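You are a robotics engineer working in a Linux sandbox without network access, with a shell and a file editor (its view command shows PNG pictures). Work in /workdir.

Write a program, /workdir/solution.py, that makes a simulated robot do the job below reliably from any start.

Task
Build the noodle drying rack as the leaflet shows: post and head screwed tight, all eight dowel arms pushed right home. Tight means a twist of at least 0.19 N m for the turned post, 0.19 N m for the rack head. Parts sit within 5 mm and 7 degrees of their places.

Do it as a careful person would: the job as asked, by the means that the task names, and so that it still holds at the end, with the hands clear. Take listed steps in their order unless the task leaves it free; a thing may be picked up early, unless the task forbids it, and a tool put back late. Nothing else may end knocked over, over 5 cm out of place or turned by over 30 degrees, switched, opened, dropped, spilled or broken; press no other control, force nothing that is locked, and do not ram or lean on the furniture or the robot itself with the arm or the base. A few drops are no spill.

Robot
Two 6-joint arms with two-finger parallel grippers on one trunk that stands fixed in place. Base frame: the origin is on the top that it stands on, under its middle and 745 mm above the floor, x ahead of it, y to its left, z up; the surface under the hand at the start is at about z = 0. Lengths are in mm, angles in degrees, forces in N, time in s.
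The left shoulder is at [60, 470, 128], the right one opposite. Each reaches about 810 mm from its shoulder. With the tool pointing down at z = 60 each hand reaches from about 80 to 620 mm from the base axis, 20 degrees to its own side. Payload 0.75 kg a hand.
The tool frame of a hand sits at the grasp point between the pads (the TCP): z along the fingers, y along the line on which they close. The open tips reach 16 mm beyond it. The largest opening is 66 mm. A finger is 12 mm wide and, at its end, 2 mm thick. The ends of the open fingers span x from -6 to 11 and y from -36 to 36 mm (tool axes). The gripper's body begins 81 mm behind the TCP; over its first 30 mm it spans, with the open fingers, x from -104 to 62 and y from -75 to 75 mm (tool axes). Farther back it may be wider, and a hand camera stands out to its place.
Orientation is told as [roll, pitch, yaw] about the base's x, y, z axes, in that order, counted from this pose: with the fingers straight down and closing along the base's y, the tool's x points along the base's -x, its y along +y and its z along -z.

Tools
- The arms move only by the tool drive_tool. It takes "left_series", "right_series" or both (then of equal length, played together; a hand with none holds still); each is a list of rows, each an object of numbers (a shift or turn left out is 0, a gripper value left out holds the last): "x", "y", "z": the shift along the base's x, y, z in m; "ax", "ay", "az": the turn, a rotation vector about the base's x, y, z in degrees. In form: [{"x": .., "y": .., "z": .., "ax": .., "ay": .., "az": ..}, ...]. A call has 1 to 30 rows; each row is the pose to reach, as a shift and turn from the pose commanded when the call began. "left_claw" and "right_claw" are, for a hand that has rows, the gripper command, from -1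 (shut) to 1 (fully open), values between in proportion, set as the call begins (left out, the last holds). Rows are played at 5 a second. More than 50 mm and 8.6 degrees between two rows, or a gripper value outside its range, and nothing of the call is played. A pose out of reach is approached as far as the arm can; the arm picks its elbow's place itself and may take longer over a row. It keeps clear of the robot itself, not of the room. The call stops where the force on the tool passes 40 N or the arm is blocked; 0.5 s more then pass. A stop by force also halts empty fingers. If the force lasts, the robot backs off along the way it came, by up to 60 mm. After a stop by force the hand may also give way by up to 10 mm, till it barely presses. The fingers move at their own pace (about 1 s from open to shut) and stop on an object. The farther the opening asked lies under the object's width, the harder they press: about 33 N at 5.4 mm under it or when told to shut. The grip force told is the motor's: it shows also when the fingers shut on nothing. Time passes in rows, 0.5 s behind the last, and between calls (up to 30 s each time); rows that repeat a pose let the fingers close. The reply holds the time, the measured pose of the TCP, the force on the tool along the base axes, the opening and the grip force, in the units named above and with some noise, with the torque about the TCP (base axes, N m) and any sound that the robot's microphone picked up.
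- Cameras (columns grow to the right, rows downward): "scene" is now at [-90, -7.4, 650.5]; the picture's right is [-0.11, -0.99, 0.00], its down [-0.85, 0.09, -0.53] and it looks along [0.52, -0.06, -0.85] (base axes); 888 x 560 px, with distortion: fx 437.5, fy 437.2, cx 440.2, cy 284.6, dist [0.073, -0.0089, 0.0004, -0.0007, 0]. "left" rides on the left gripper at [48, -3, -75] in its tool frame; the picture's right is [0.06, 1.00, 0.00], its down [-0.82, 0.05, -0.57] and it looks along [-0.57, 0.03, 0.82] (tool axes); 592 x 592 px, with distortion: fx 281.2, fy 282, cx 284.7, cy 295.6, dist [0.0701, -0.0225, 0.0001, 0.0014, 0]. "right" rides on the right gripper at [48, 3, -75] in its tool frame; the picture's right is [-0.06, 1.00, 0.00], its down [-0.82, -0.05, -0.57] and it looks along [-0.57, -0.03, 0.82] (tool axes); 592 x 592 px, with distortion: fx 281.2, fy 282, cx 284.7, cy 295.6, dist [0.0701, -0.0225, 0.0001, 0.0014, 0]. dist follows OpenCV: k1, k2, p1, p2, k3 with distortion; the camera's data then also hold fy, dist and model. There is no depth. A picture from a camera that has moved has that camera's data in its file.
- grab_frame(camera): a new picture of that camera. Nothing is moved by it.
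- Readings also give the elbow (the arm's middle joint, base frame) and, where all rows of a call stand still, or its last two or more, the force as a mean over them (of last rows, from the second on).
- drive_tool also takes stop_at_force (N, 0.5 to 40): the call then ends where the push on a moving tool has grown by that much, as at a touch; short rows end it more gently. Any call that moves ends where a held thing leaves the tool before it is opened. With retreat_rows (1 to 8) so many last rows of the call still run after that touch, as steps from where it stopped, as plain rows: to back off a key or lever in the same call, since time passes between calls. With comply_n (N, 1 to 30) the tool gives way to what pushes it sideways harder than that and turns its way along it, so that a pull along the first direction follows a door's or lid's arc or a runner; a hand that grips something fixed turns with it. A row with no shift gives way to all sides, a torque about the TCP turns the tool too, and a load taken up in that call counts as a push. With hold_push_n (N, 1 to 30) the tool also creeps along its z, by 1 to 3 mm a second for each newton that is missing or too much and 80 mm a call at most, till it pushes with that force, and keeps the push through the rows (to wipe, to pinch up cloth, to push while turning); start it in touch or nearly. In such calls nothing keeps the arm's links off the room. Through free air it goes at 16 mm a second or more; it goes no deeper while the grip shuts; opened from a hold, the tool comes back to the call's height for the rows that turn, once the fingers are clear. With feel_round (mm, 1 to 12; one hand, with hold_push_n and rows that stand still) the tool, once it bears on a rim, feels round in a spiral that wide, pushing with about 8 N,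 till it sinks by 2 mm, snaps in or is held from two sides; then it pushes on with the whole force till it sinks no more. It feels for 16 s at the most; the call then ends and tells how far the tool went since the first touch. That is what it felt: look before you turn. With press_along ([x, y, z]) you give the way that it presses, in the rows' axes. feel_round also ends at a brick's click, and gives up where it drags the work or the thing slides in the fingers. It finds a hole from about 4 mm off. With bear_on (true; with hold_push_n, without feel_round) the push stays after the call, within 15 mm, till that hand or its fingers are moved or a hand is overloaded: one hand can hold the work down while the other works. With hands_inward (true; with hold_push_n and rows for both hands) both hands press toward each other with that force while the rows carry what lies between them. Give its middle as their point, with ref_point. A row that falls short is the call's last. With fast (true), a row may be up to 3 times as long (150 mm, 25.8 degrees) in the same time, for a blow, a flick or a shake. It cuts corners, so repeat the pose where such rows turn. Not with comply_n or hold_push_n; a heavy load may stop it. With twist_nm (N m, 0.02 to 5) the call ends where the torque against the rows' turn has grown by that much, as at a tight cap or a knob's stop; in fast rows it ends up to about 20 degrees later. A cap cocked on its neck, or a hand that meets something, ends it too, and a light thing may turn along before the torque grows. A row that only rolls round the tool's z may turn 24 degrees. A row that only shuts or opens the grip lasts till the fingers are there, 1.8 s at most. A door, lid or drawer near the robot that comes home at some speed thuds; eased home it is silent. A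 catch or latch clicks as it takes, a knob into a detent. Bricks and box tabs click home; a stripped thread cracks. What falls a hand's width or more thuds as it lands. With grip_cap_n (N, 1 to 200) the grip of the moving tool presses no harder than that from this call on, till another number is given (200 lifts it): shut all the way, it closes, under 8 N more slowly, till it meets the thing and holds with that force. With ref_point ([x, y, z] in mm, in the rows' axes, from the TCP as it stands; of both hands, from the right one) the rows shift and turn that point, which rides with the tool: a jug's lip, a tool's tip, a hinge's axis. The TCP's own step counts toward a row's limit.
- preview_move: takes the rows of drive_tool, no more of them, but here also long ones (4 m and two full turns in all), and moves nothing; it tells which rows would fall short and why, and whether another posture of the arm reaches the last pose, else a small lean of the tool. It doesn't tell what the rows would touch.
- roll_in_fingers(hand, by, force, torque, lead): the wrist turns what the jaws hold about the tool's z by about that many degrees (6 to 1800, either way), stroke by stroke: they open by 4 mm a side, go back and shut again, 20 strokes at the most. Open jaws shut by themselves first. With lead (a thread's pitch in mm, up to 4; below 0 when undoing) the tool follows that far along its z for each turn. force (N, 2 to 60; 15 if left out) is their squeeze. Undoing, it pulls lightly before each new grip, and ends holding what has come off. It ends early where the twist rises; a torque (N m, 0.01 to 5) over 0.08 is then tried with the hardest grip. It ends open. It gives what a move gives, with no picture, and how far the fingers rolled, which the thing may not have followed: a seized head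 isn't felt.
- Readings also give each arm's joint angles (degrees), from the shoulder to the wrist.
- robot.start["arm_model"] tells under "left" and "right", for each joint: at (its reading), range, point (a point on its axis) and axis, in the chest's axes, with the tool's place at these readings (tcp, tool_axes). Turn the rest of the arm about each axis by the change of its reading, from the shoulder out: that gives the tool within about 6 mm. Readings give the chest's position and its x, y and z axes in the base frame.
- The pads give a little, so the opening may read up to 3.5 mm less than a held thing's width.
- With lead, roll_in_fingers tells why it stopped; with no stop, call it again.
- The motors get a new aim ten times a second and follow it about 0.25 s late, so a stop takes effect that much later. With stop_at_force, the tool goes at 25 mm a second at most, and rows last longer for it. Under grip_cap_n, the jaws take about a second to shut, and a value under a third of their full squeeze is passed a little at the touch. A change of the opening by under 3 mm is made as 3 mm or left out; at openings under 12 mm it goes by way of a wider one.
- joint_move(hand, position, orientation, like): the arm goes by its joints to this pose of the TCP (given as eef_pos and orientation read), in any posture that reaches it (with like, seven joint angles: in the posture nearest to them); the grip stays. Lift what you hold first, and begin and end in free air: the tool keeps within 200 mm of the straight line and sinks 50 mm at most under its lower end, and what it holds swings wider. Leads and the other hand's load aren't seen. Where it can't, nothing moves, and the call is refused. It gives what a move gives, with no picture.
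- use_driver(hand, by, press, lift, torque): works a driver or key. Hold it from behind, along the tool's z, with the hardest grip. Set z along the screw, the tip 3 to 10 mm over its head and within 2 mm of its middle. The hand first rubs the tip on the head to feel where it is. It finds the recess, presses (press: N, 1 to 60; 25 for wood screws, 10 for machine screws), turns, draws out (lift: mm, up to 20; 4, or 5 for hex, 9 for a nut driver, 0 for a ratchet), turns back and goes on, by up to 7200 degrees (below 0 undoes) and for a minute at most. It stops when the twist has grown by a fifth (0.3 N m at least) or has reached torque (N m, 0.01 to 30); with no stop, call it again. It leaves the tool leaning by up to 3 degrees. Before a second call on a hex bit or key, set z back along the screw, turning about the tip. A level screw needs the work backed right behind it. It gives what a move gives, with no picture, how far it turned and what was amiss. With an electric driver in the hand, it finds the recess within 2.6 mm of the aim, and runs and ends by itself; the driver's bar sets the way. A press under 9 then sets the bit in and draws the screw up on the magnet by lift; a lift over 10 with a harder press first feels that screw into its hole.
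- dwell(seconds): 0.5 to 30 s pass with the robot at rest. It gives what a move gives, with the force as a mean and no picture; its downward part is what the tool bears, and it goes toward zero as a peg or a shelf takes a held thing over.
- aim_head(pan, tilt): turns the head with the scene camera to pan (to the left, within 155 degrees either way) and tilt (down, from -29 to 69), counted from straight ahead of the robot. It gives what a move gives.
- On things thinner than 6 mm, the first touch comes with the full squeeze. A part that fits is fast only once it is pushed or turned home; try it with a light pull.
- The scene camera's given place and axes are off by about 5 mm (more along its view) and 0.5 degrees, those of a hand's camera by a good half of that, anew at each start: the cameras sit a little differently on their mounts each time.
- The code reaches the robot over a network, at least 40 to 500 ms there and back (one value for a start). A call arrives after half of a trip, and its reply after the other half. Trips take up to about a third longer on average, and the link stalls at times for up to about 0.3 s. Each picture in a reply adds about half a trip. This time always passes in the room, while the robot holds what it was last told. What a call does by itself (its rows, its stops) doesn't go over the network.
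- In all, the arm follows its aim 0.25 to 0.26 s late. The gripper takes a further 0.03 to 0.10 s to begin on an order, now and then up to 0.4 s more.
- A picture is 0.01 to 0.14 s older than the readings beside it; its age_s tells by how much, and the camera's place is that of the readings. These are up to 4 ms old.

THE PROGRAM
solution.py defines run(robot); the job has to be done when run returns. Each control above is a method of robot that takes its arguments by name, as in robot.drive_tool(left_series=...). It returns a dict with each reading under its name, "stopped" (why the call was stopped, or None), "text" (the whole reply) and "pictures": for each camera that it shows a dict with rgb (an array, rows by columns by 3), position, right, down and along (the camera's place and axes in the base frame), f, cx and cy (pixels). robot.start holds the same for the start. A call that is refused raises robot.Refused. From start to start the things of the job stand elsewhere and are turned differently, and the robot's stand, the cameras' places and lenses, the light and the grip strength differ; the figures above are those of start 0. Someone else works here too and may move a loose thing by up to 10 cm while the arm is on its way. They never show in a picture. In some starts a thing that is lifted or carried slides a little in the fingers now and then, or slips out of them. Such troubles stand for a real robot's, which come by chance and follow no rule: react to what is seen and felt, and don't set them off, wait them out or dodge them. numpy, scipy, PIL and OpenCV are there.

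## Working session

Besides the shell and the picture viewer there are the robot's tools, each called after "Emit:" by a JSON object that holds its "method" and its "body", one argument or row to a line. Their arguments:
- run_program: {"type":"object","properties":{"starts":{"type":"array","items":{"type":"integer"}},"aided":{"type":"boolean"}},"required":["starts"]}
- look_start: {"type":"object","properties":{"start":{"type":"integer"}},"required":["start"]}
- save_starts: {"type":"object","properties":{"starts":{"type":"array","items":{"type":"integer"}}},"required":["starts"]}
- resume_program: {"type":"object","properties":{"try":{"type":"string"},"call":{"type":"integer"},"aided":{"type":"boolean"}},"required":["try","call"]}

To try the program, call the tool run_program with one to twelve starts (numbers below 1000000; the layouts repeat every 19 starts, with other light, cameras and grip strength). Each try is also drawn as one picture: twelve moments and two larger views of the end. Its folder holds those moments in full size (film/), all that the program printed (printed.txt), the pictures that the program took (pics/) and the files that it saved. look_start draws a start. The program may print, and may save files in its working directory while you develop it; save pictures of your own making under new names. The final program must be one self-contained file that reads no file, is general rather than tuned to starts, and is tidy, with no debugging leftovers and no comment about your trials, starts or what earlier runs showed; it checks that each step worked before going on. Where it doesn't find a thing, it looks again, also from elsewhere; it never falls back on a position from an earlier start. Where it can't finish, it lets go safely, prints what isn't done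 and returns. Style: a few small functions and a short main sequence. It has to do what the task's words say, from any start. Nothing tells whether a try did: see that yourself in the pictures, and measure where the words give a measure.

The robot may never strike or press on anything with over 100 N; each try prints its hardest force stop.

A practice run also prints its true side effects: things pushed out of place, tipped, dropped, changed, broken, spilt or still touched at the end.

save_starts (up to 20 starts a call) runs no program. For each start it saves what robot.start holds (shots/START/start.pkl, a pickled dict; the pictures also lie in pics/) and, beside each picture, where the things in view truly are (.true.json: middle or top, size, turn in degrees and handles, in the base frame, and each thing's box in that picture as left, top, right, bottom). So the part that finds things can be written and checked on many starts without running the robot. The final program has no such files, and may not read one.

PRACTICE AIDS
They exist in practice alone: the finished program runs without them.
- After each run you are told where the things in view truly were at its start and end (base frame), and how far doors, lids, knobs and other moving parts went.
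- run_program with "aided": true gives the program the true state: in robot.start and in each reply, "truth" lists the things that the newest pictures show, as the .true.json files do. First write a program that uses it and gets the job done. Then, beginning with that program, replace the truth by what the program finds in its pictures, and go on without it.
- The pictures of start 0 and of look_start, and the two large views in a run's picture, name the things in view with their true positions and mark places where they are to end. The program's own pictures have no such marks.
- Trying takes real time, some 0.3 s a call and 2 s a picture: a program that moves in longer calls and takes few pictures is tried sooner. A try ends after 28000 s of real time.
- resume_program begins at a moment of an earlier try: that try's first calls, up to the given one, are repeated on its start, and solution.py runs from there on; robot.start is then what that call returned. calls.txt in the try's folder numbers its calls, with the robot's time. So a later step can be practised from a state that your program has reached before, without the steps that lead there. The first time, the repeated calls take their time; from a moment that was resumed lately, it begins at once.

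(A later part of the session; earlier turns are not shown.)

View /workdir/runs/028_start0/film.png

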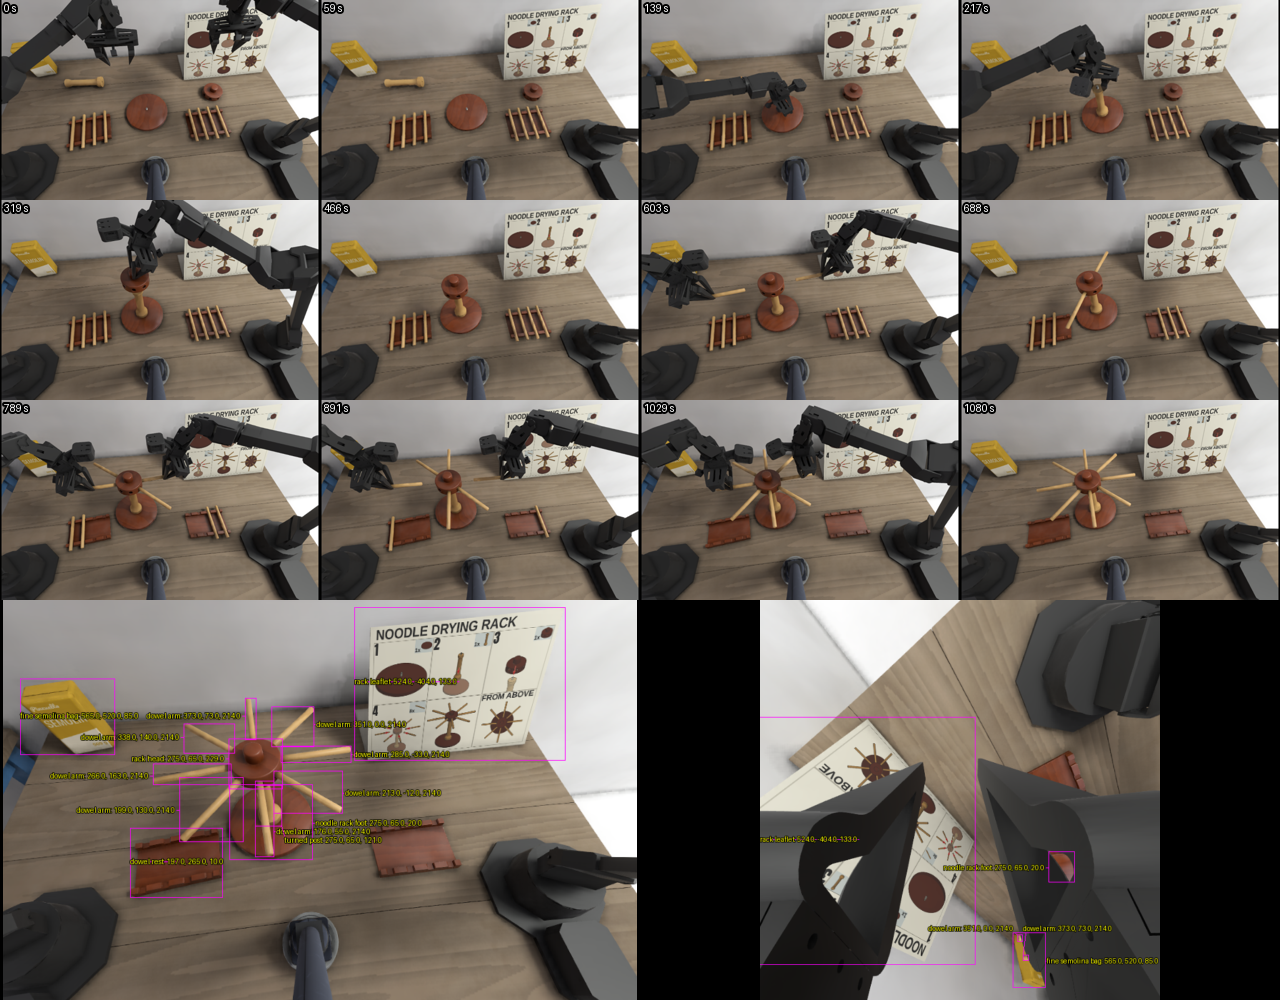

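```bash
cd /workdir; ls; wc -l core.py arms.py task.py debug.py; cat mk.sh; cat core.py
```

```text
__pycache__
arms.py
arms_old.py
ba.py
core.py
debug.py
dev.py
errm.py
exp.py
exp_old.py
geo.py
kin.py
mk.sh
mont.py
old
pfr.py
pics
plot.py
runs
sfm.py
shots
solution.py
start0
t_c.py
t_c2.py
t_c3.py
t_c4.py
t_c5.py
t_c6.py
t_cal.py
t_dow.py
t_f.py
t_find.py
t_head.py
t_k.py
t_lay.py
t_leaf.py
t_plan.py
t_prof.py
task.py
v
vis.py
  431 core.py
  264 arms.py
  530 task.py
   74 debug.py
 1299 total
#!/bin/bash
# mk.sh [run call]
if [ -n "$1" ]; then R=",resume=('$1',$2)"; fi
cat > /workdir/solution.py <<F
import sys; sys.path.insert(0,'/workdir')
import task, debug
def run(robot):
    debug.devrun(robot,task$R)
    print(chr(10)*3000 if 0 else '')
F
"""Builds the noodle drying rack: post onto the foot, head onto the post, eight dowels into the head.

Lengths are in mm and angles in degrees. A pose is a 4 x 4 matrix in the base frame.
"""
import cv2
import numpy as np
from numpy.linalg import inv, norm
from scipy.ndimage import gaussian_filter1d
from scipy.spatial.transform import Rotation

from debug import dbg, dbg_checkpoint, dbg_dump
X, Y, Z = np.eye(3)
DOWNWARD = np.diag([-1.0, 1.0, -1.0, 1.0])


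class Trouble(Exception):
    """A step did not work."""


# ---------------------------------------------------------------- geometry

def unit(v):
    return v / np.maximum(norm(v, axis=-1, keepdims=True), 1e-9)


def motion(shift=(0, 0, 0), turn=(0, 0, 0)):
    """The pose made of a shift and a rotation vector."""
    pose = np.eye(4)
    pose[:3, :3] = cv2.Rodrigues(np.radians(np.array(turn, float)))[0]
    pose[:3, 3] = shift
    return pose


def swing(point, turn):
    """The motion that turns about a point."""
    return motion(point, turn) @ motion(-np.asarray(point, float))


def turn_of(pose):
    return Rotation.from_matrix(pose[:3, :3]).as_rotvec(degrees=True)


def apply(pose, points):
    return np.asarray(points, float) @ pose[:3, :3].T + pose[:3, 3]


def from_axes(point, axes):
    pose = motion(point)
    u, _, v = np.linalg.svd(np.array(axes, float).T)
    pose[:3, :3] = u @ v
    return pose


def heading(angle):
    return np.array([np.cos(np.radians(angle)), np.sin(np.radians(angle)), 0.0])


def bearing(v):
    return np.degrees(np.arctan2(v[1], v[0]))


def wrap(angle, period=360):
    return (angle + period / 2) % period - period / 2


def hand_pose(point, facing, lean=0):
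    """A tool pose whose camera looks toward the bearing `facing`, the fingers leaning that way too."""
    return motion(point, Z * facing) @ motion(turn=-Y * lean) @ DOWNWARD


def raised(pose, height):
    return motion(Z * height) @ pose


def between(a, b, share):
    pose = motion(turn=turn_of(b @ inv(a)) * share) @ a
    pose[:3, 3] = a[:3, 3] + (b - a)[:3, 3] * share
    return pose


class Unknown:
    """Numbers to be fitted to pictures, each expected to be zero within its spread."""

    def __init__(self, spread):
        self.spread = np.array(spread, float)
        self.value = np.zeros(len(spread))

    def motion(self):
        return motion(self.value[:3], self.value[3:])


# ---------------------------------------------------------------- shapes

RING = 72


class Shape:
    """A turned part: its (radius, height) profile, and the sign of its wood's tint."""

    def __init__(self, name, tint, profile):
        self.name, self.tint = name, tint
        self.profile = np.array(profile, float)
        self.length = self.profile[-1, 1]
        around = np.array([heading(a) for a in np.arange(RING) * 360 / RING])
        self.mesh = np.concatenate([around * r + Z * z for r, z in self.profile])


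FOOT = Shape("foot", -1, [(94, 0), (95, 2), (95, 15), (60, 20)])
POST = Shape("post", 1, [(24.5, 0), (26, 2), (26, 14), (15, 32), (15, 144), (19.2, 162), (19.2, 176)])
HEAD = Shape("head", -1, [(43.3, 0), (45, 2), (45, 29.7), (43.3, 31.8), (16, 32), (16, 52), (14, 54.6), (8, 55.3)])
DOWEL = Shape("dowel", 1, [(4.5, 0), (6, 3), (6, 147), (4.5, 150)])


class Part:
    """A shape at a place. The spread of its offset is given along and about its own axes."""

    def __init__(self, shape, pose, spread):
        self.shape, self.rough = shape, pose
        self.offset = Unknown(spread)
        self.unknowns = [self.offset]

    @property
    def pose(self):
        return self.rough @ self.offset.motion()

    def accept(self, spread):
        """Takes the pose as fitted for the expected one, give or take a new spread."""
        self.rough = self.rough @ self.offset.motion()
        self.offset.value[:], self.offset.spread[:] = 0, spread

    def at(self, height):
        return apply(self.pose, Z * height)

    @property
    def middle(self):
        return self.at(self.shape.length / 2)

    @property
    def axis(self):
        return self.pose[:3, 2]

    def outline(self, view):
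        """Points of the silhouette, and the outward normals there in the picture."""
        mesh = apply(self.pose, self.shape.mesh)
        local = apply(inv(view.pose), mesh)
        flat = (local[:, :2] / np.maximum(local[:, 2:], 1)).astype(np.float32)
        pixels = view.project(mesh)
        filled = np.zeros(view.tint.shape, np.uint8)
        sides = [np.zeros((0, 2), int)]
        for i in range(0, len(mesh) - RING, RING):
            if local[i:i + 2 * RING, 2].min() > 15:
                hull = i + cv2.convexHull(flat[i:i + 2 * RING], returnPoints=False).ravel()
                cv2.fillConvexPoly(filled, np.round(pixels[hull] * 16).astype(np.int32), 1, shift=4)
                sides.append(np.c_[hull, np.roll(hull, -1)])
        a, b = np.concatenate(sides).T
        run = np.r_[0, np.cumsum(norm(pixels[b] - pixels[a], axis=1))]
        marks = np.arange(1, run[-1], 3)
        k = np.searchsorted(run, marks) - 1
        step = mesh[b[k]] - mesh[a[k]]
        points = mesh[a[k]] + step * ((marks - run[k]) / (run[k + 1] - run[k]))[:, None]
        spots, normals = view.normals(points, step)
        keep = view.shows(spots) & (sample(filled.astype(np.float32), spots + 1.6 * normals) < 0.3)
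        return points[keep], normals[keep]

    def contrast(self, view):
        """A picture in which the part is bright and its surroundings are about zero."""
        return np.clip(view.tint * self.shape.tint, -0.03, 0.22)


class Mounted(Part):
    """A part whose pose is counted from that of the part that carries it."""

    def __init__(self, shape, carrier, pose, spread):
        super().__init__(shape, pose, spread)
        self.carrier = carrier
        self.unknowns += carrier.unknowns

    @property
    def pose(self):
        return self.carrier.pose @ self.rough @ self.offset.motion()


class Held(Part):
    """The part in the fingers of a hand whose camera took the view. It may have slid or swung there."""

    def __init__(self, view):
        super().__init__(view.arm.load.shape, view.arm.held, [4, 1, 3, 1.5, 4, 1.5])
        self.view = view
        self.unknowns.append(view.play)

    @property
    def pose(self):
        return self.view.tool @ self.offset.motion() @ self.rough


def mouth(k):
    """The mouth of a head's hole k in the head's own axes: z points out of the hole and x down."""
    return motion(turn=Z * 45 * k) @ motion([45, 0, 16], Y * 90)


class Holes:
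    """Some of a head's eight level holes."""

    def __init__(self, head, numbers):
        self.head, self.numbers, self.unknowns = head, numbers, head.unknowns

    @property
    def pose(self):
        return self.head.pose

    def outline(self, view):
        ring = np.array([heading(angle) for angle in range(0, 360, 15)])
        mouths = [self.pose @ mouth(k) for k in self.numbers]
        mouths = [m for m in mouths if unit((view.pose - m)[:3, 3]) @ m[:3, 2] > 0.4]
        points = np.reshape([apply(m, ring * 6.1 - Z * 2.8) for m in mouths], (-1, 3))
        tangents = np.reshape([np.cross(ring, Z) @ m[:3, :3].T for m in mouths], (-1, 3))
        spots, normals = view.normals(points, tangents)
        return points[view.shows(spots)], normals[view.shows(spots)]

    def contrast(self, view):
        return -0.3 * view.light


# ---------------------------------------------------------------- pictures

def sample(image, spots):
    """The image's values at an array of (column, row) spots."""
    if spots.size == 0:
        return np.zeros(spots.shape[:-1] + image.shape[2:])
    grid = spots.reshape(len(spots), -1, 2).astype(np.float32)
    values = cv2.remap(image, grid, None, cv2.INTER_LINEAR, borderMode=cv2.BORDER_REPLICATE)
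    return values.reshape(spots.shape[:-1] + image.shape[2:])


def camera_pose(picture):
    return from_axes(picture["position"], [picture["right"], picture["down"], picture["along"]])


class View:
    """A picture. Its tint is below zero on red wood, above zero on pale wood and near zero elsewhere."""

    def __init__(self, picture, mount, arm=None):
        self.rgb = picture["rgb"].astype(np.float32)
        log = np.log(cv2.GaussianBlur(self.rgb, (0, 0), 1.0) + 6)
        tint = 2 * log[..., 1] - log[..., 0] - log[..., 2]
        self.tint = tint - np.median(tint)
        self.light = log.mean(axis=2)
        self.focal = np.array([picture["f"], picture["fy"]])
        self.centre = np.array([picture["cx"], picture["cy"]])
        self.dist = picture["dist"]
        self.told, self.mount, self.arm = camera_pose(picture), mount, arm
        self.unknowns = [mount]
        if arm:
            self.joints = arm.solve(self.told @ inv(arm.camera), arm.joints)[0]
            self.width = arm.width
            self.play = Unknown([1, 1, 1, 0.25, 0.25, 0.25])
            self.unknowns = [*arm.unknowns, self.play]

    @property
    def tool(self):
        return self.arm.true_pose(self.joints) @ self.play.motion()

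    @property
    def pose(self):
        return (self.tool @ self.arm.camera if self.arm else self.told) @ self.mount.motion()

    def project(self, points):
        local = apply(inv(self.pose), points)
        x, y = np.moveaxis(np.clip(local[..., :2] / np.maximum(local[..., 2:], 1), -3, 3), -1, 0)
        k1, k2, p1, p2, k3 = self.dist
        r2 = np.minimum(x * x + y * y, 2.6)
        gain = 1 + r2 * (k1 + r2 * (k2 + r2 * k3))
        bent = [x * gain + 2 * p1 * x * y + p2 * (r2 + 2 * x * x), y * gain + 2 * p2 * x * y + p1 * (r2 + 2 * y * y)]
        return np.stack(bent, axis=-1) * self.focal + self.centre

    def normals(self, points, tangents):
        spots = self.project(points)
        along = unit(self.project(points + 0.05 * unit(tangents)) - spots)
        return spots, along[:, ::-1] * [1, -1]

    def past_fingers(self, points):
        """Which of the points the hand's own fingers do not hide."""
        if not self.arm:
            return np.ones(len(points), bool)
        eye, local = (inv(self.tool) @ self.pose)[:3, 3], apply(inv(self.tool), points)
        share = (eye[0] + 3) / np.maximum(eye[0] - local[:, 0], 1e-6)
        crossing = eye + (local - eye) * share[:, None]
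        return (share > 1) | (crossing[:, 2] > 22) | (np.abs(crossing[:, 1]) < self.width / 2)

    def shows(self, spots, margin=5):
        return ((spots > margin) & (spots < np.array(self.tint.shape[::-1]) - 1 - margin)).all(axis=-1)


def find_edges(view, contrast, spots, normals, reach):
    """How many pixels along each normal the part truly ends; NaN where no edge shows."""
    def across(image, offsets):
        line = spots[:, None] + offsets[..., None] * normals[:, None]
        return sum(sample(image, line + k * normals[:, None, ::-1] * [1, -1]) for k in (-1.5, 0, 1.5)) / 3

    rows = np.arange(len(spots))
    wide = np.arange(-reach - 4, reach + 4.1, 0.5)
    drop = -8 * gaussian_filter1d(across(contrast, wide[None]), 2.5, axis=1, order=1)[:, 7:-7]
    wide = wide[7:-7]
    k = (drop * (1 - 0.3 * (wide / wide[-1]) ** 2)).argmax(axis=1)
    near = np.arange(-4, 4.1, 0.5)
    slope = norm(gaussian_filter1d(across(view.rgb, wide[k, None] + near), 1.3, axis=1, order=1), axis=2)
    peaks = (slope >= np.roll(slope, 1, axis=1)) & (slope >= np.roll(slope, -1, axis=1))
    j = (peaks * slope * np.exp(-near ** 2 / 12))[:, 2:-2].argmax(axis=1) + 2
    a, b, c = slope[rows, j - 1], slope[rows, j], slope[rows, j + 1]
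    found = (drop[rows, k] > 0.045) & (k > 0) & (k < len(wide) - 1) & (b >= np.maximum(a, c))
    return np.where(found, wide[k] + near[j] + 0.25 * (a - c) / np.minimum(a - 2 * b + c, -1e-6), np.nan)


def measure(view, part, reach):
    """The part's outline points, their normals and how far the picture's edges lie from them."""
    points, normals = part.outline(view)
    seen = view.past_fingers(points)
    points, normals = points[seen], normals[seen]
    if len(points) == 0:
        return points, normals, np.zeros(0)
    return points, normals, find_edges(view, part.contrast(view), view.project(points), normals, reach)


def support(view, part):
    """The share of the part's outline that the picture bears out."""
    gaps = measure(view, part, 3)[2]
    return (np.abs(gaps) < 1.2).sum() / max(len(gaps), 30)


def sensitivity(thing, columns, count):
    """How a view or part shifts and turns in the base frame with each of the unknowns."""
    matrix, back = np.zeros((6, count)), inv(thing.pose)
    for unknown in thing.unknowns:
        for i, column in enumerate(columns.get(unknown, [])):
            unknown.value[i] += 1e-3
            change = thing.pose @ back
            unknown.value[i] -= 1e-3
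            matrix[:, column] = np.r_[change[:3, 3], change[2, 1], change[0, 2], change[1, 0]] / 1e-3
    return matrix


def fit(views, parts, also=(), reaches=(12, 7, 4, 3, 2)):
    """Moves the parts, and changes the unknowns in `also`, till the outlines lie on the pictures' edges."""
    unknowns = list(dict.fromkeys([u for part in parts for u in part.unknowns] + list(also)))
    ends = np.cumsum([len(u.value) for u in unknowns])
    columns = {u: np.arange(end - len(u.value), end) for u, end in zip(unknowns, ends)}
    stiffness = np.concatenate([u.spread for u in unknowns]) ** -2.0
    for reach in reaches:
        moves = {thing: sensitivity(thing, columns, ends[-1]) for thing in [*views, *parts]}
        slopes, gaps = [], []
        for view in views:
            for part in parts:
                points, normals, gap = measure(view, part, reach)
                found = ~np.isnan(gap)
                points, normals = points[found], normals[found]
                shifted = view.project(points + 0.01 * np.eye(3)[:, None]) - view.project(points)
                pull = (shifted * normals).sum(axis=2).T / 0.01
                slopes.append(np.c_[pull, np.cross(points, pull)] @ (moves[part] - moves[view]))
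                gaps.append(gap[found])
        slopes, gaps = np.concatenate(slopes), np.concatenate(gaps)
        value = np.concatenate([u.value for u in unknowns])
        step = np.zeros(len(value))
        for scale in np.array([3, 2, 1.4, 1, 1]) * reach / 4:
            weighted = slopes.T / (1 + ((gaps - slopes @ step) / scale) ** 2) ** 2
            step = np.linalg.solve(weighted @ slopes + np.diag(stiffness), weighted @ gaps - stiffness * value)
        for unknown in unknowns:
            unknown.value += step[columns[unknown]]


# ---------------------------------------------------------------- finding things

CELL = 2.5
TABLE = np.stack(np.meshgrid(np.arange(-80, 720, CELL), np.arange(-640, 660, CELL), indexing="ij"), axis=-1)


def standing(shape, point):
    return Part(shape, motion([point[0], point[1], 0]), [15, 15, 0.3, 0.2, 0.2, 0.01])


def lying(shape, middle, angle):
    """A part on its side, its own x pointing down and its top toward the bearing `angle`."""
    droop = 2.4 if shape is POST else 0
    pose = motion(middle, Z * angle) @ motion(turn=Y * (90 + droop)) @ motion(-Z * shape.length / 2)
    return Part(shape, pose, [1, 15, 15, 8, 0.5, 0.01])


def footprint(shape, angle):
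    """A filter that answers 1 to the shape seen from above: upright, or lying along `angle`."""
    grid = np.stack(np.meshgrid(*[np.arange(-46, 47) * CELL] * 2, indexing="ij"), axis=-1)
    if angle is None:
        inside = norm(grid, axis=2) < shape.profile[:, 0].max()
    else:
        along, aside = grid @ heading(angle)[:2] + shape.length / 2, grid @ heading(angle + 90)[:2]
        inside = np.abs(aside) < np.interp(along, *shape.profile.T[::-1], left=0, right=0)
    rim = (cv2.dilate(inside.astype(np.uint8), cv2.getStructuringElement(cv2.MORPH_ELLIPSE, (11, 11))) > 0) & ~inside
    return (inside / inside.sum() - rim / rim.sum()).astype(np.float32)


def candidates(view, shape, height, angles, count):
    """The likeliest (point, angle) pairs for a shape whose widest part is `height` above the table."""
    ground = np.dstack([TABLE, np.full(TABLE.shape[:2], height)])
    spots = view.project(ground)
    tint = sample(view.tint, spots) * shape.tint * view.shows(spots, 0)
    wood = (np.clip((tint - 0.04) / 0.08, 0, 1) * (tint < 0.45 if shape.tint > 0 else 1)).astype(np.float32)
    answers = np.array([cv2.filter2D(wood, -1, footprint(shape, angle)) for angle in angles])
    best = answers.max(axis=0)
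    for _ in range(count):
        i, j = np.unravel_index(best.argmax(), best.shape)
        if best[i, j] < 0.3:
            return
        angle = angles[answers[:, i, j].argmax()]
        yield ground[i, j], angle
        apart = TABLE - TABLE[i, j]
        along = heading(angle or 0)[:2]
        apart = apart - np.clip(apart @ along, -60, 60)[..., None] * along * (angle is not None)
        best[norm(apart, axis=2) < shape.profile[:, 0].max() + 8] = 0


def find(view, shape, upright, height, count=3):
    """The parts of this shape that the picture shows on the table, the clearest first."""
    angles = [None] if upright else np.arange(0, 360, 10) if shape is POST else np.arange(0, 180, 5)
    found = []
    for point, angle in candidates(view, shape, height, angles, count):
        options = [standing(shape, point)] if upright else [lying(shape, point, angle)]
        if shape is POST and not upright:
            options.append(lying(shape, point, angle + 180))
        for part in options:
            fit([view], [part], reaches=(10, 7, 4, 3, 2) if view.arm else (6, 4, 3, 2))
            part.support = support(view, part)
        found.append(max(options, key=lambda part: part.support))
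    return sorted([part for part in found if part.support > 0.45], key=lambda part: -part.support)
```

```bash
cd /workdir; cat arms.py
```

```text
from core import *
# ---------------------------------------------------------------- arms

JOINTS = [0, 1, 3, 4, 5, 6]
OPEN = 66.0
WRIST = 200.0
FRICTION = np.array([0.1, 0.55, 0.18, 0.05, 0.1, 0.1])
STIFFNESS = np.array([1.3, 5.5, 4.0, 1.05, 1.6, 0.17])
BODY = np.array([[x, side * y, z] for x, y in ((-104, 22), (-25, 75), (25, 75), (62, 10))
                 for side in (-1, 1) for z in (-81, -111)])


class Arm:
    """One arm. Its true pose is its reading corrected by offsets of its joints and base, fitted to pictures.

    The joints are soft: `lag` is how far they come to rest from their command in free air,
    and `sense` tells the way each of them moved last. `load` is the part that it carries, as it
    lay before, and `held` is that part's pose in the tool's axes.
    """

    def __init__(self, robot, name):
        self.robot, self.name = robot, name
        self.side = 1 if name == "left" else -1
        model, chest = robot.start["arm_model"][name], np.array(robot.start["chest position"])
        self.zero = np.array(model["at"])[JOINTS]
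        self.limits = (np.array(model["range"])[JOINTS] + [3, -3]).T
        self.pivots = np.array(model["point"])[JOINTS] + chest
        self.axes = unit(np.array(model["axis"])[JOINTS])
        self.zero_pose = from_axes(model["tcp"] + chest, model["tool_axes"])
        self.camera = inv(self.zero_pose) @ camera_pose(robot.start["pictures"][name])
        self.offsets = Unknown([2.5, 0.7, 0.7, 2.5, 2.5, 2.5])
        self.base = Unknown([5, 5, 2.5, 0.2, 0.2, 0.01])
        self.mount = Unknown([2.5, 2.5, 2.5, 0.4, 0.4, 0.4])
        self.unknowns = [self.offsets, self.base, self.mount]
        self.sense, self.lag = np.zeros(6), np.zeros(6)
        self.load, self.held, self.way_out, self.parked = None, None, [], False
        self.read(robot.start)
        self.command = self.joints

    def read(self, reply):
        told = motion(reply[self.name + "_eef_pos"])
        told[:3, :3] = Rotation.from_euler("xyz", reply[self.name + "_orientation"], degrees=True).as_matrix()
        self.joints = self.solve(told @ DOWNWARD, np.array(reply[self.name + "_joint angles"])[JOINTS])[0]
        self.width = reply[self.name + "_width"]
        self.twist = told[:3, 2] @ reply[self.name + "_torque"]

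    def links(self, joints):
        poses = [np.eye(4)]
        for pivot, axis, angle in zip(self.pivots, self.axes, joints - self.zero):
            poses.append(poses[-1] @ swing(pivot, axis * angle))
        return np.array(poses[1:])

    def forward(self, joints):
        return self.links(joints)[-1] @ self.zero_pose

    def stand(self):
        return motion(self.pivots[0]) @ self.base.motion() @ motion(-self.pivots[0])

    def true_pose(self, joints):
        return self.stand() @ self.forward(joints + self.offsets.value)

    @property
    def pose(self):
        return self.true_pose(self.joints)

    def toward(self, point):
        """The level way from the shoulder to a point."""
        return (point - self.pivots[0]) * [1, 1, 0]

    def slopes(self, joints):
        """The tool's pose, and how it shifts and turns per radian of each joint."""
        links = self.links(joints)
        pose = links[-1] @ self.zero_pose
        axes = np.einsum("nij,nj->ni", links[:, :3, :3], self.axes)
        pivots = np.einsum("nij,nj->ni", links[:, :3, :3], self.pivots) + links[:, :3, 3]
        return pose, np.c_[np.cross(axes, pose[:3, 3] - pivots), WRIST * axes]

    def solve(self, goal, joints, limits=(-360, 360)):
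        """The joint angles for a pose, found from nearby ones, and by how much they miss it."""
        for _ in range(40):
            pose, slopes = self.slopes(joints)
            miss = np.r_[(goal - pose)[:3, 3], WRIST * np.radians(turn_of(goal @ inv(pose)))]
            if norm(miss) < 0.03:
                break
            step = np.degrees(np.linalg.solve(slopes @ slopes.T + 100 * np.eye(6), slopes @ miss))
            joints = np.clip(joints + step * min(1, 25 / np.abs(step).max()), *limits)
        return joints, norm(miss)

    def motors(self, goal, near):
        """The motor angles for a true pose and their miss. The last joint may stop a little short."""
        offsets, slack = self.offsets.value, np.array([[-10], [10]]) * np.eye(6)[5]
        joints, miss = self.solve(inv(self.stand()) @ goal, near + offsets, self.limits + slack + offsets)
        return np.clip(joints - offsets, *self.limits), miss

    def posture(self, goal):
        """The motor angles for a true pose, with the elbow up and the wrist unflipped; None if out of reach."""
        waist = -bearing(self.toward(apply(goal, -Z * WRIST))) * self.side
        roll = wrap(bearing(-goal[:3, 0]) - bearing(self.toward(goal[:3, 3]))) * self.side
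        for forearm in (0, 80, -80):
            joints, miss = self.motors(goal, np.array([waist, 10, 90, forearm, 70, wrap(roll)]))
            if miss < 1 and joints[2] > 28 and joints[4] > 15:
                return joints
        return None

    def ease(self, goal):
        """How well a pose suits the arm: its room to the joints' ends, the arm's own base and the robot's mast."""
        joints = self.posture(goal)
        if joints is None:
            return -100
        body = apply(goal, BODY)
        return min(25, np.abs(joints - self.limits).min(), joints[4] - 20,
                   norm(self.toward(body), axis=1).min() / 2 - 45, norm(body[:, :2], axis=1).min() / 2 - 25)

    def within_reach(self, goal):
        """The pose itself or, if it is too far, the same leaned outward."""
        across = heading(bearing(self.toward(goal[:3, 3])) - 90)
        for lean in range(0, 46, 5):
            pose = swing(goal[:3, 3], across * lean) @ goal
            if self.posture(pose) is not None:
                return pose
        raise Trouble(f"the {self.name} hand cannot reach {goal[:3, 3].round()}")

    def line(self, goal, step=20, count=None):
        """The motor angles along a straight line to a true pose."""
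        now, path = self.pose, [self.joints]
        count = count or int(max(norm((goal - now)[:3, 3]) / step, norm(turn_of(goal @ inv(now))) / 6) + 1)
        for i in range(count):
            path.append(self.motors(between(now, goal, (i + 1) / count), path[-1])[0])
        return np.array(path[1:])

    def bend(self, force):
        """How far the joints must be aimed beyond a thing to push it with this force."""
        return self.slopes(self.joints)[1][:, :3] @ force / 1000 / STIFFNESS

    def commands(self, path):
        """The angles to command, in short steps, so that the motors follow a path in spite of lag and friction."""
        commands = [self.command]
        for last, joints in zip([self.joints, *path], path):
            self.sense = np.clip(self.sense + (joints - last) / 0.15, -1, 1)
            end = joints + self.lag + FRICTION * self.sense
            while True:
                rest = end - commands[-1]
                rate = np.radians(rest) @ self.slopes(commands[-1])[1]
                steps = np.ceil(max(norm(rate[:3]) / 30, norm(rate[3:]) / 22, np.abs(rest).max() / 7, 1))
                commands.append(commands[-1] + rest / steps)
                if steps == 1:
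                    break
        return commands[1:]

    def rows(self, commands, opening=None):
        """This arm's arguments of drive_tool."""
        start, self.command, self.parked = self.forward(self.command), commands[-1], False
        steps = [np.r_[(pose - start)[:3, 3] / 1000, turn_of(pose @ inv(start))] for pose in map(self.forward, commands)]
        rows = {self.name + "_series": [dict(zip(("x", "y", "z", "ax", "ay", "az"), s.tolist())) for s in steps]}
        if opening is not None:
            rows[self.name + "_claw"] = 2 * opening / OPEN - 1
        return rows

    def call(self, control, **arguments):
        """Uses one of the robot's controls, and tells why it stopped early, if it did."""
        reply = getattr(self.robot, control)(**arguments)
        for arm in (self, self.other):
            arm.read(reply)
            if reply["stopped"] and arm.name + "_series" in arguments:
                arm.command = arm.joints + arm.lag
        for arm in (self, self.other):
            if arm.load and arm.width < 4:
                lost, arm.load = arm.load, None
                raise Trouble(f"the {lost.shape.name} slipped out of the {arm.name} hand")
        return reply["stopped"]

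    def learn_lag(self):
        self.lag = self.command - self.joints - FRICTION * self.sense

    def confirm(self):
        """Makes the robot's commanded pose the very one that is kept here."""
        pose = self.forward(self.command)
        angles = Rotation.from_matrix((pose @ DOWNWARD)[:3, :3]).as_euler("xyz", degrees=True)
        self.call("joint_move", hand=self.name, position=pose[:3, 3].tolist(), orientation=angles.tolist(),
                  like=np.insert(self.joints, 2, 0).tolist())
        self.learn_lag()

    def roll(self, by, step, **options):
        """Turns the last joint alone, clockwise as seen from behind the hand."""
        axis = self.forward(self.command)[:3, 2]
        turns = np.linspace(0, by, int(np.ceil(abs(by) / step)) + 1)[1:, None] * axis
        self.command = self.command + np.eye(6)[5] * by * np.sign(self.axes[5] @ self.zero_pose[:3, 2])
        options[self.name + "_series"] = [dict(zip(("ax", "ay", "az"), turn.tolist())) for turn in turns]
        return self.call("drive_tool", **options)

    def grip(self, opening):
        drive({self: [self.command]}, opening)

    def press(self, goal, force=(0, 0, 0)):
        """Aims at a true pose in touch with something, and beyond it so as to push with a force."""
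        drive({self: self.commands(self.line(goal, 4) + self.bend(force))})

    def move(self, goal, step=20):
        """Moves straight through free air."""
        drive({self: self.commands(self.line(goal, step))})
        self.learn_lag()

    def settle(self, goal, within=2.0, point=(0, 0, 0)):
        """Moves to a true pose and corrects until the tool's `point` is that near to its place."""
        for i in range(6):
            miss = norm(apply(goal, point) - apply(self.pose, point))
            if miss < within and norm((goal - self.pose)[:3, 2]) < 0.008 * within + 0.01:
                break
            self.move(goal if miss > 5 else between(self.pose, goal, 0.8))
        dbg(i > 3 and ('  settle', self.name, i, apply(self.pose, point) - apply(goal, point)))
        if norm(apply(goal, point) - apply(self.pose, point)) > within + 5:
            raise Trouble(f"the {self.name} hand does not get to its place")

    def travel(self, goal, opening=None):
        """Moves joint by joint through free air."""
        drive({self: self.commands([self.posture(self.within_reach(goal))])}, opening)
        self.confirm()

    def enter(self, goal, opening=None):
        """Travels to a pose from which a tight place is entered, and by which it will be left."""
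        self.travel(goal, opening)
        self.way_out = [self.within_reach(goal)]

    def leave(self):
        while self.way_out:
            self.move(self.way_out.pop())

    def let_go(self, opening):
        self.load = None
        self.grip(opening)

    def park(self):
        if not self.parked:
            self.leave()
            self.travel(hand_pose([270, self.side * 560, 330], -self.side * 60))
            self.parked = True

    def look(self):
        return View(self.robot.grab_frame(camera=self.name)["pictures"][self.name], self.mount, self)


def drive(commands, opening=None):
    """Plays the joint commands of one arm, or of both together."""
    count = max(map(len, commands.values()))
    for chunk in np.array_split(np.arange(count), count // 30 + 1):
        arguments = {}
        for arm, series in commands.items():
            arguments.update(arm.rows([series[min(i, len(series) - 1)] for i in chunk], opening))
        stopped = arm.call("drive_tool", **arguments)
        if stopped:
            raise Trouble(f"a move was stopped: {stopped}")


def aim(view, parts):
    """Turns a hand camera's view so that the parts fall roughly where its picture shows them."""
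    drawn = np.zeros(view.tint.shape, np.float32)
    for part in parts:
        points = part.outline(view)[0]
        if len(points) > 10:
            cv2.fillConvexPoly(drawn, cv2.convexHull(view.project(points).astype(np.int32)), part.shape.tint)
    seen = cv2.copyMakeBorder(np.clip(view.tint, -0.15, 0.15), *[50] * 4, cv2.BORDER_CONSTANT)
    right, down = np.array(cv2.minMaxLoc(cv2.matchTemplate(seen, drawn, cv2.TM_CCORR))[3]) - 50
    turn = view.arm.camera[:3, :3] @ np.degrees([down, -right, 0]) / (1.25 * view.focal[0])
    view.play.value += np.r_[swing(view.arm.camera[:3, 3], turn)[:3, 3], turn]
```

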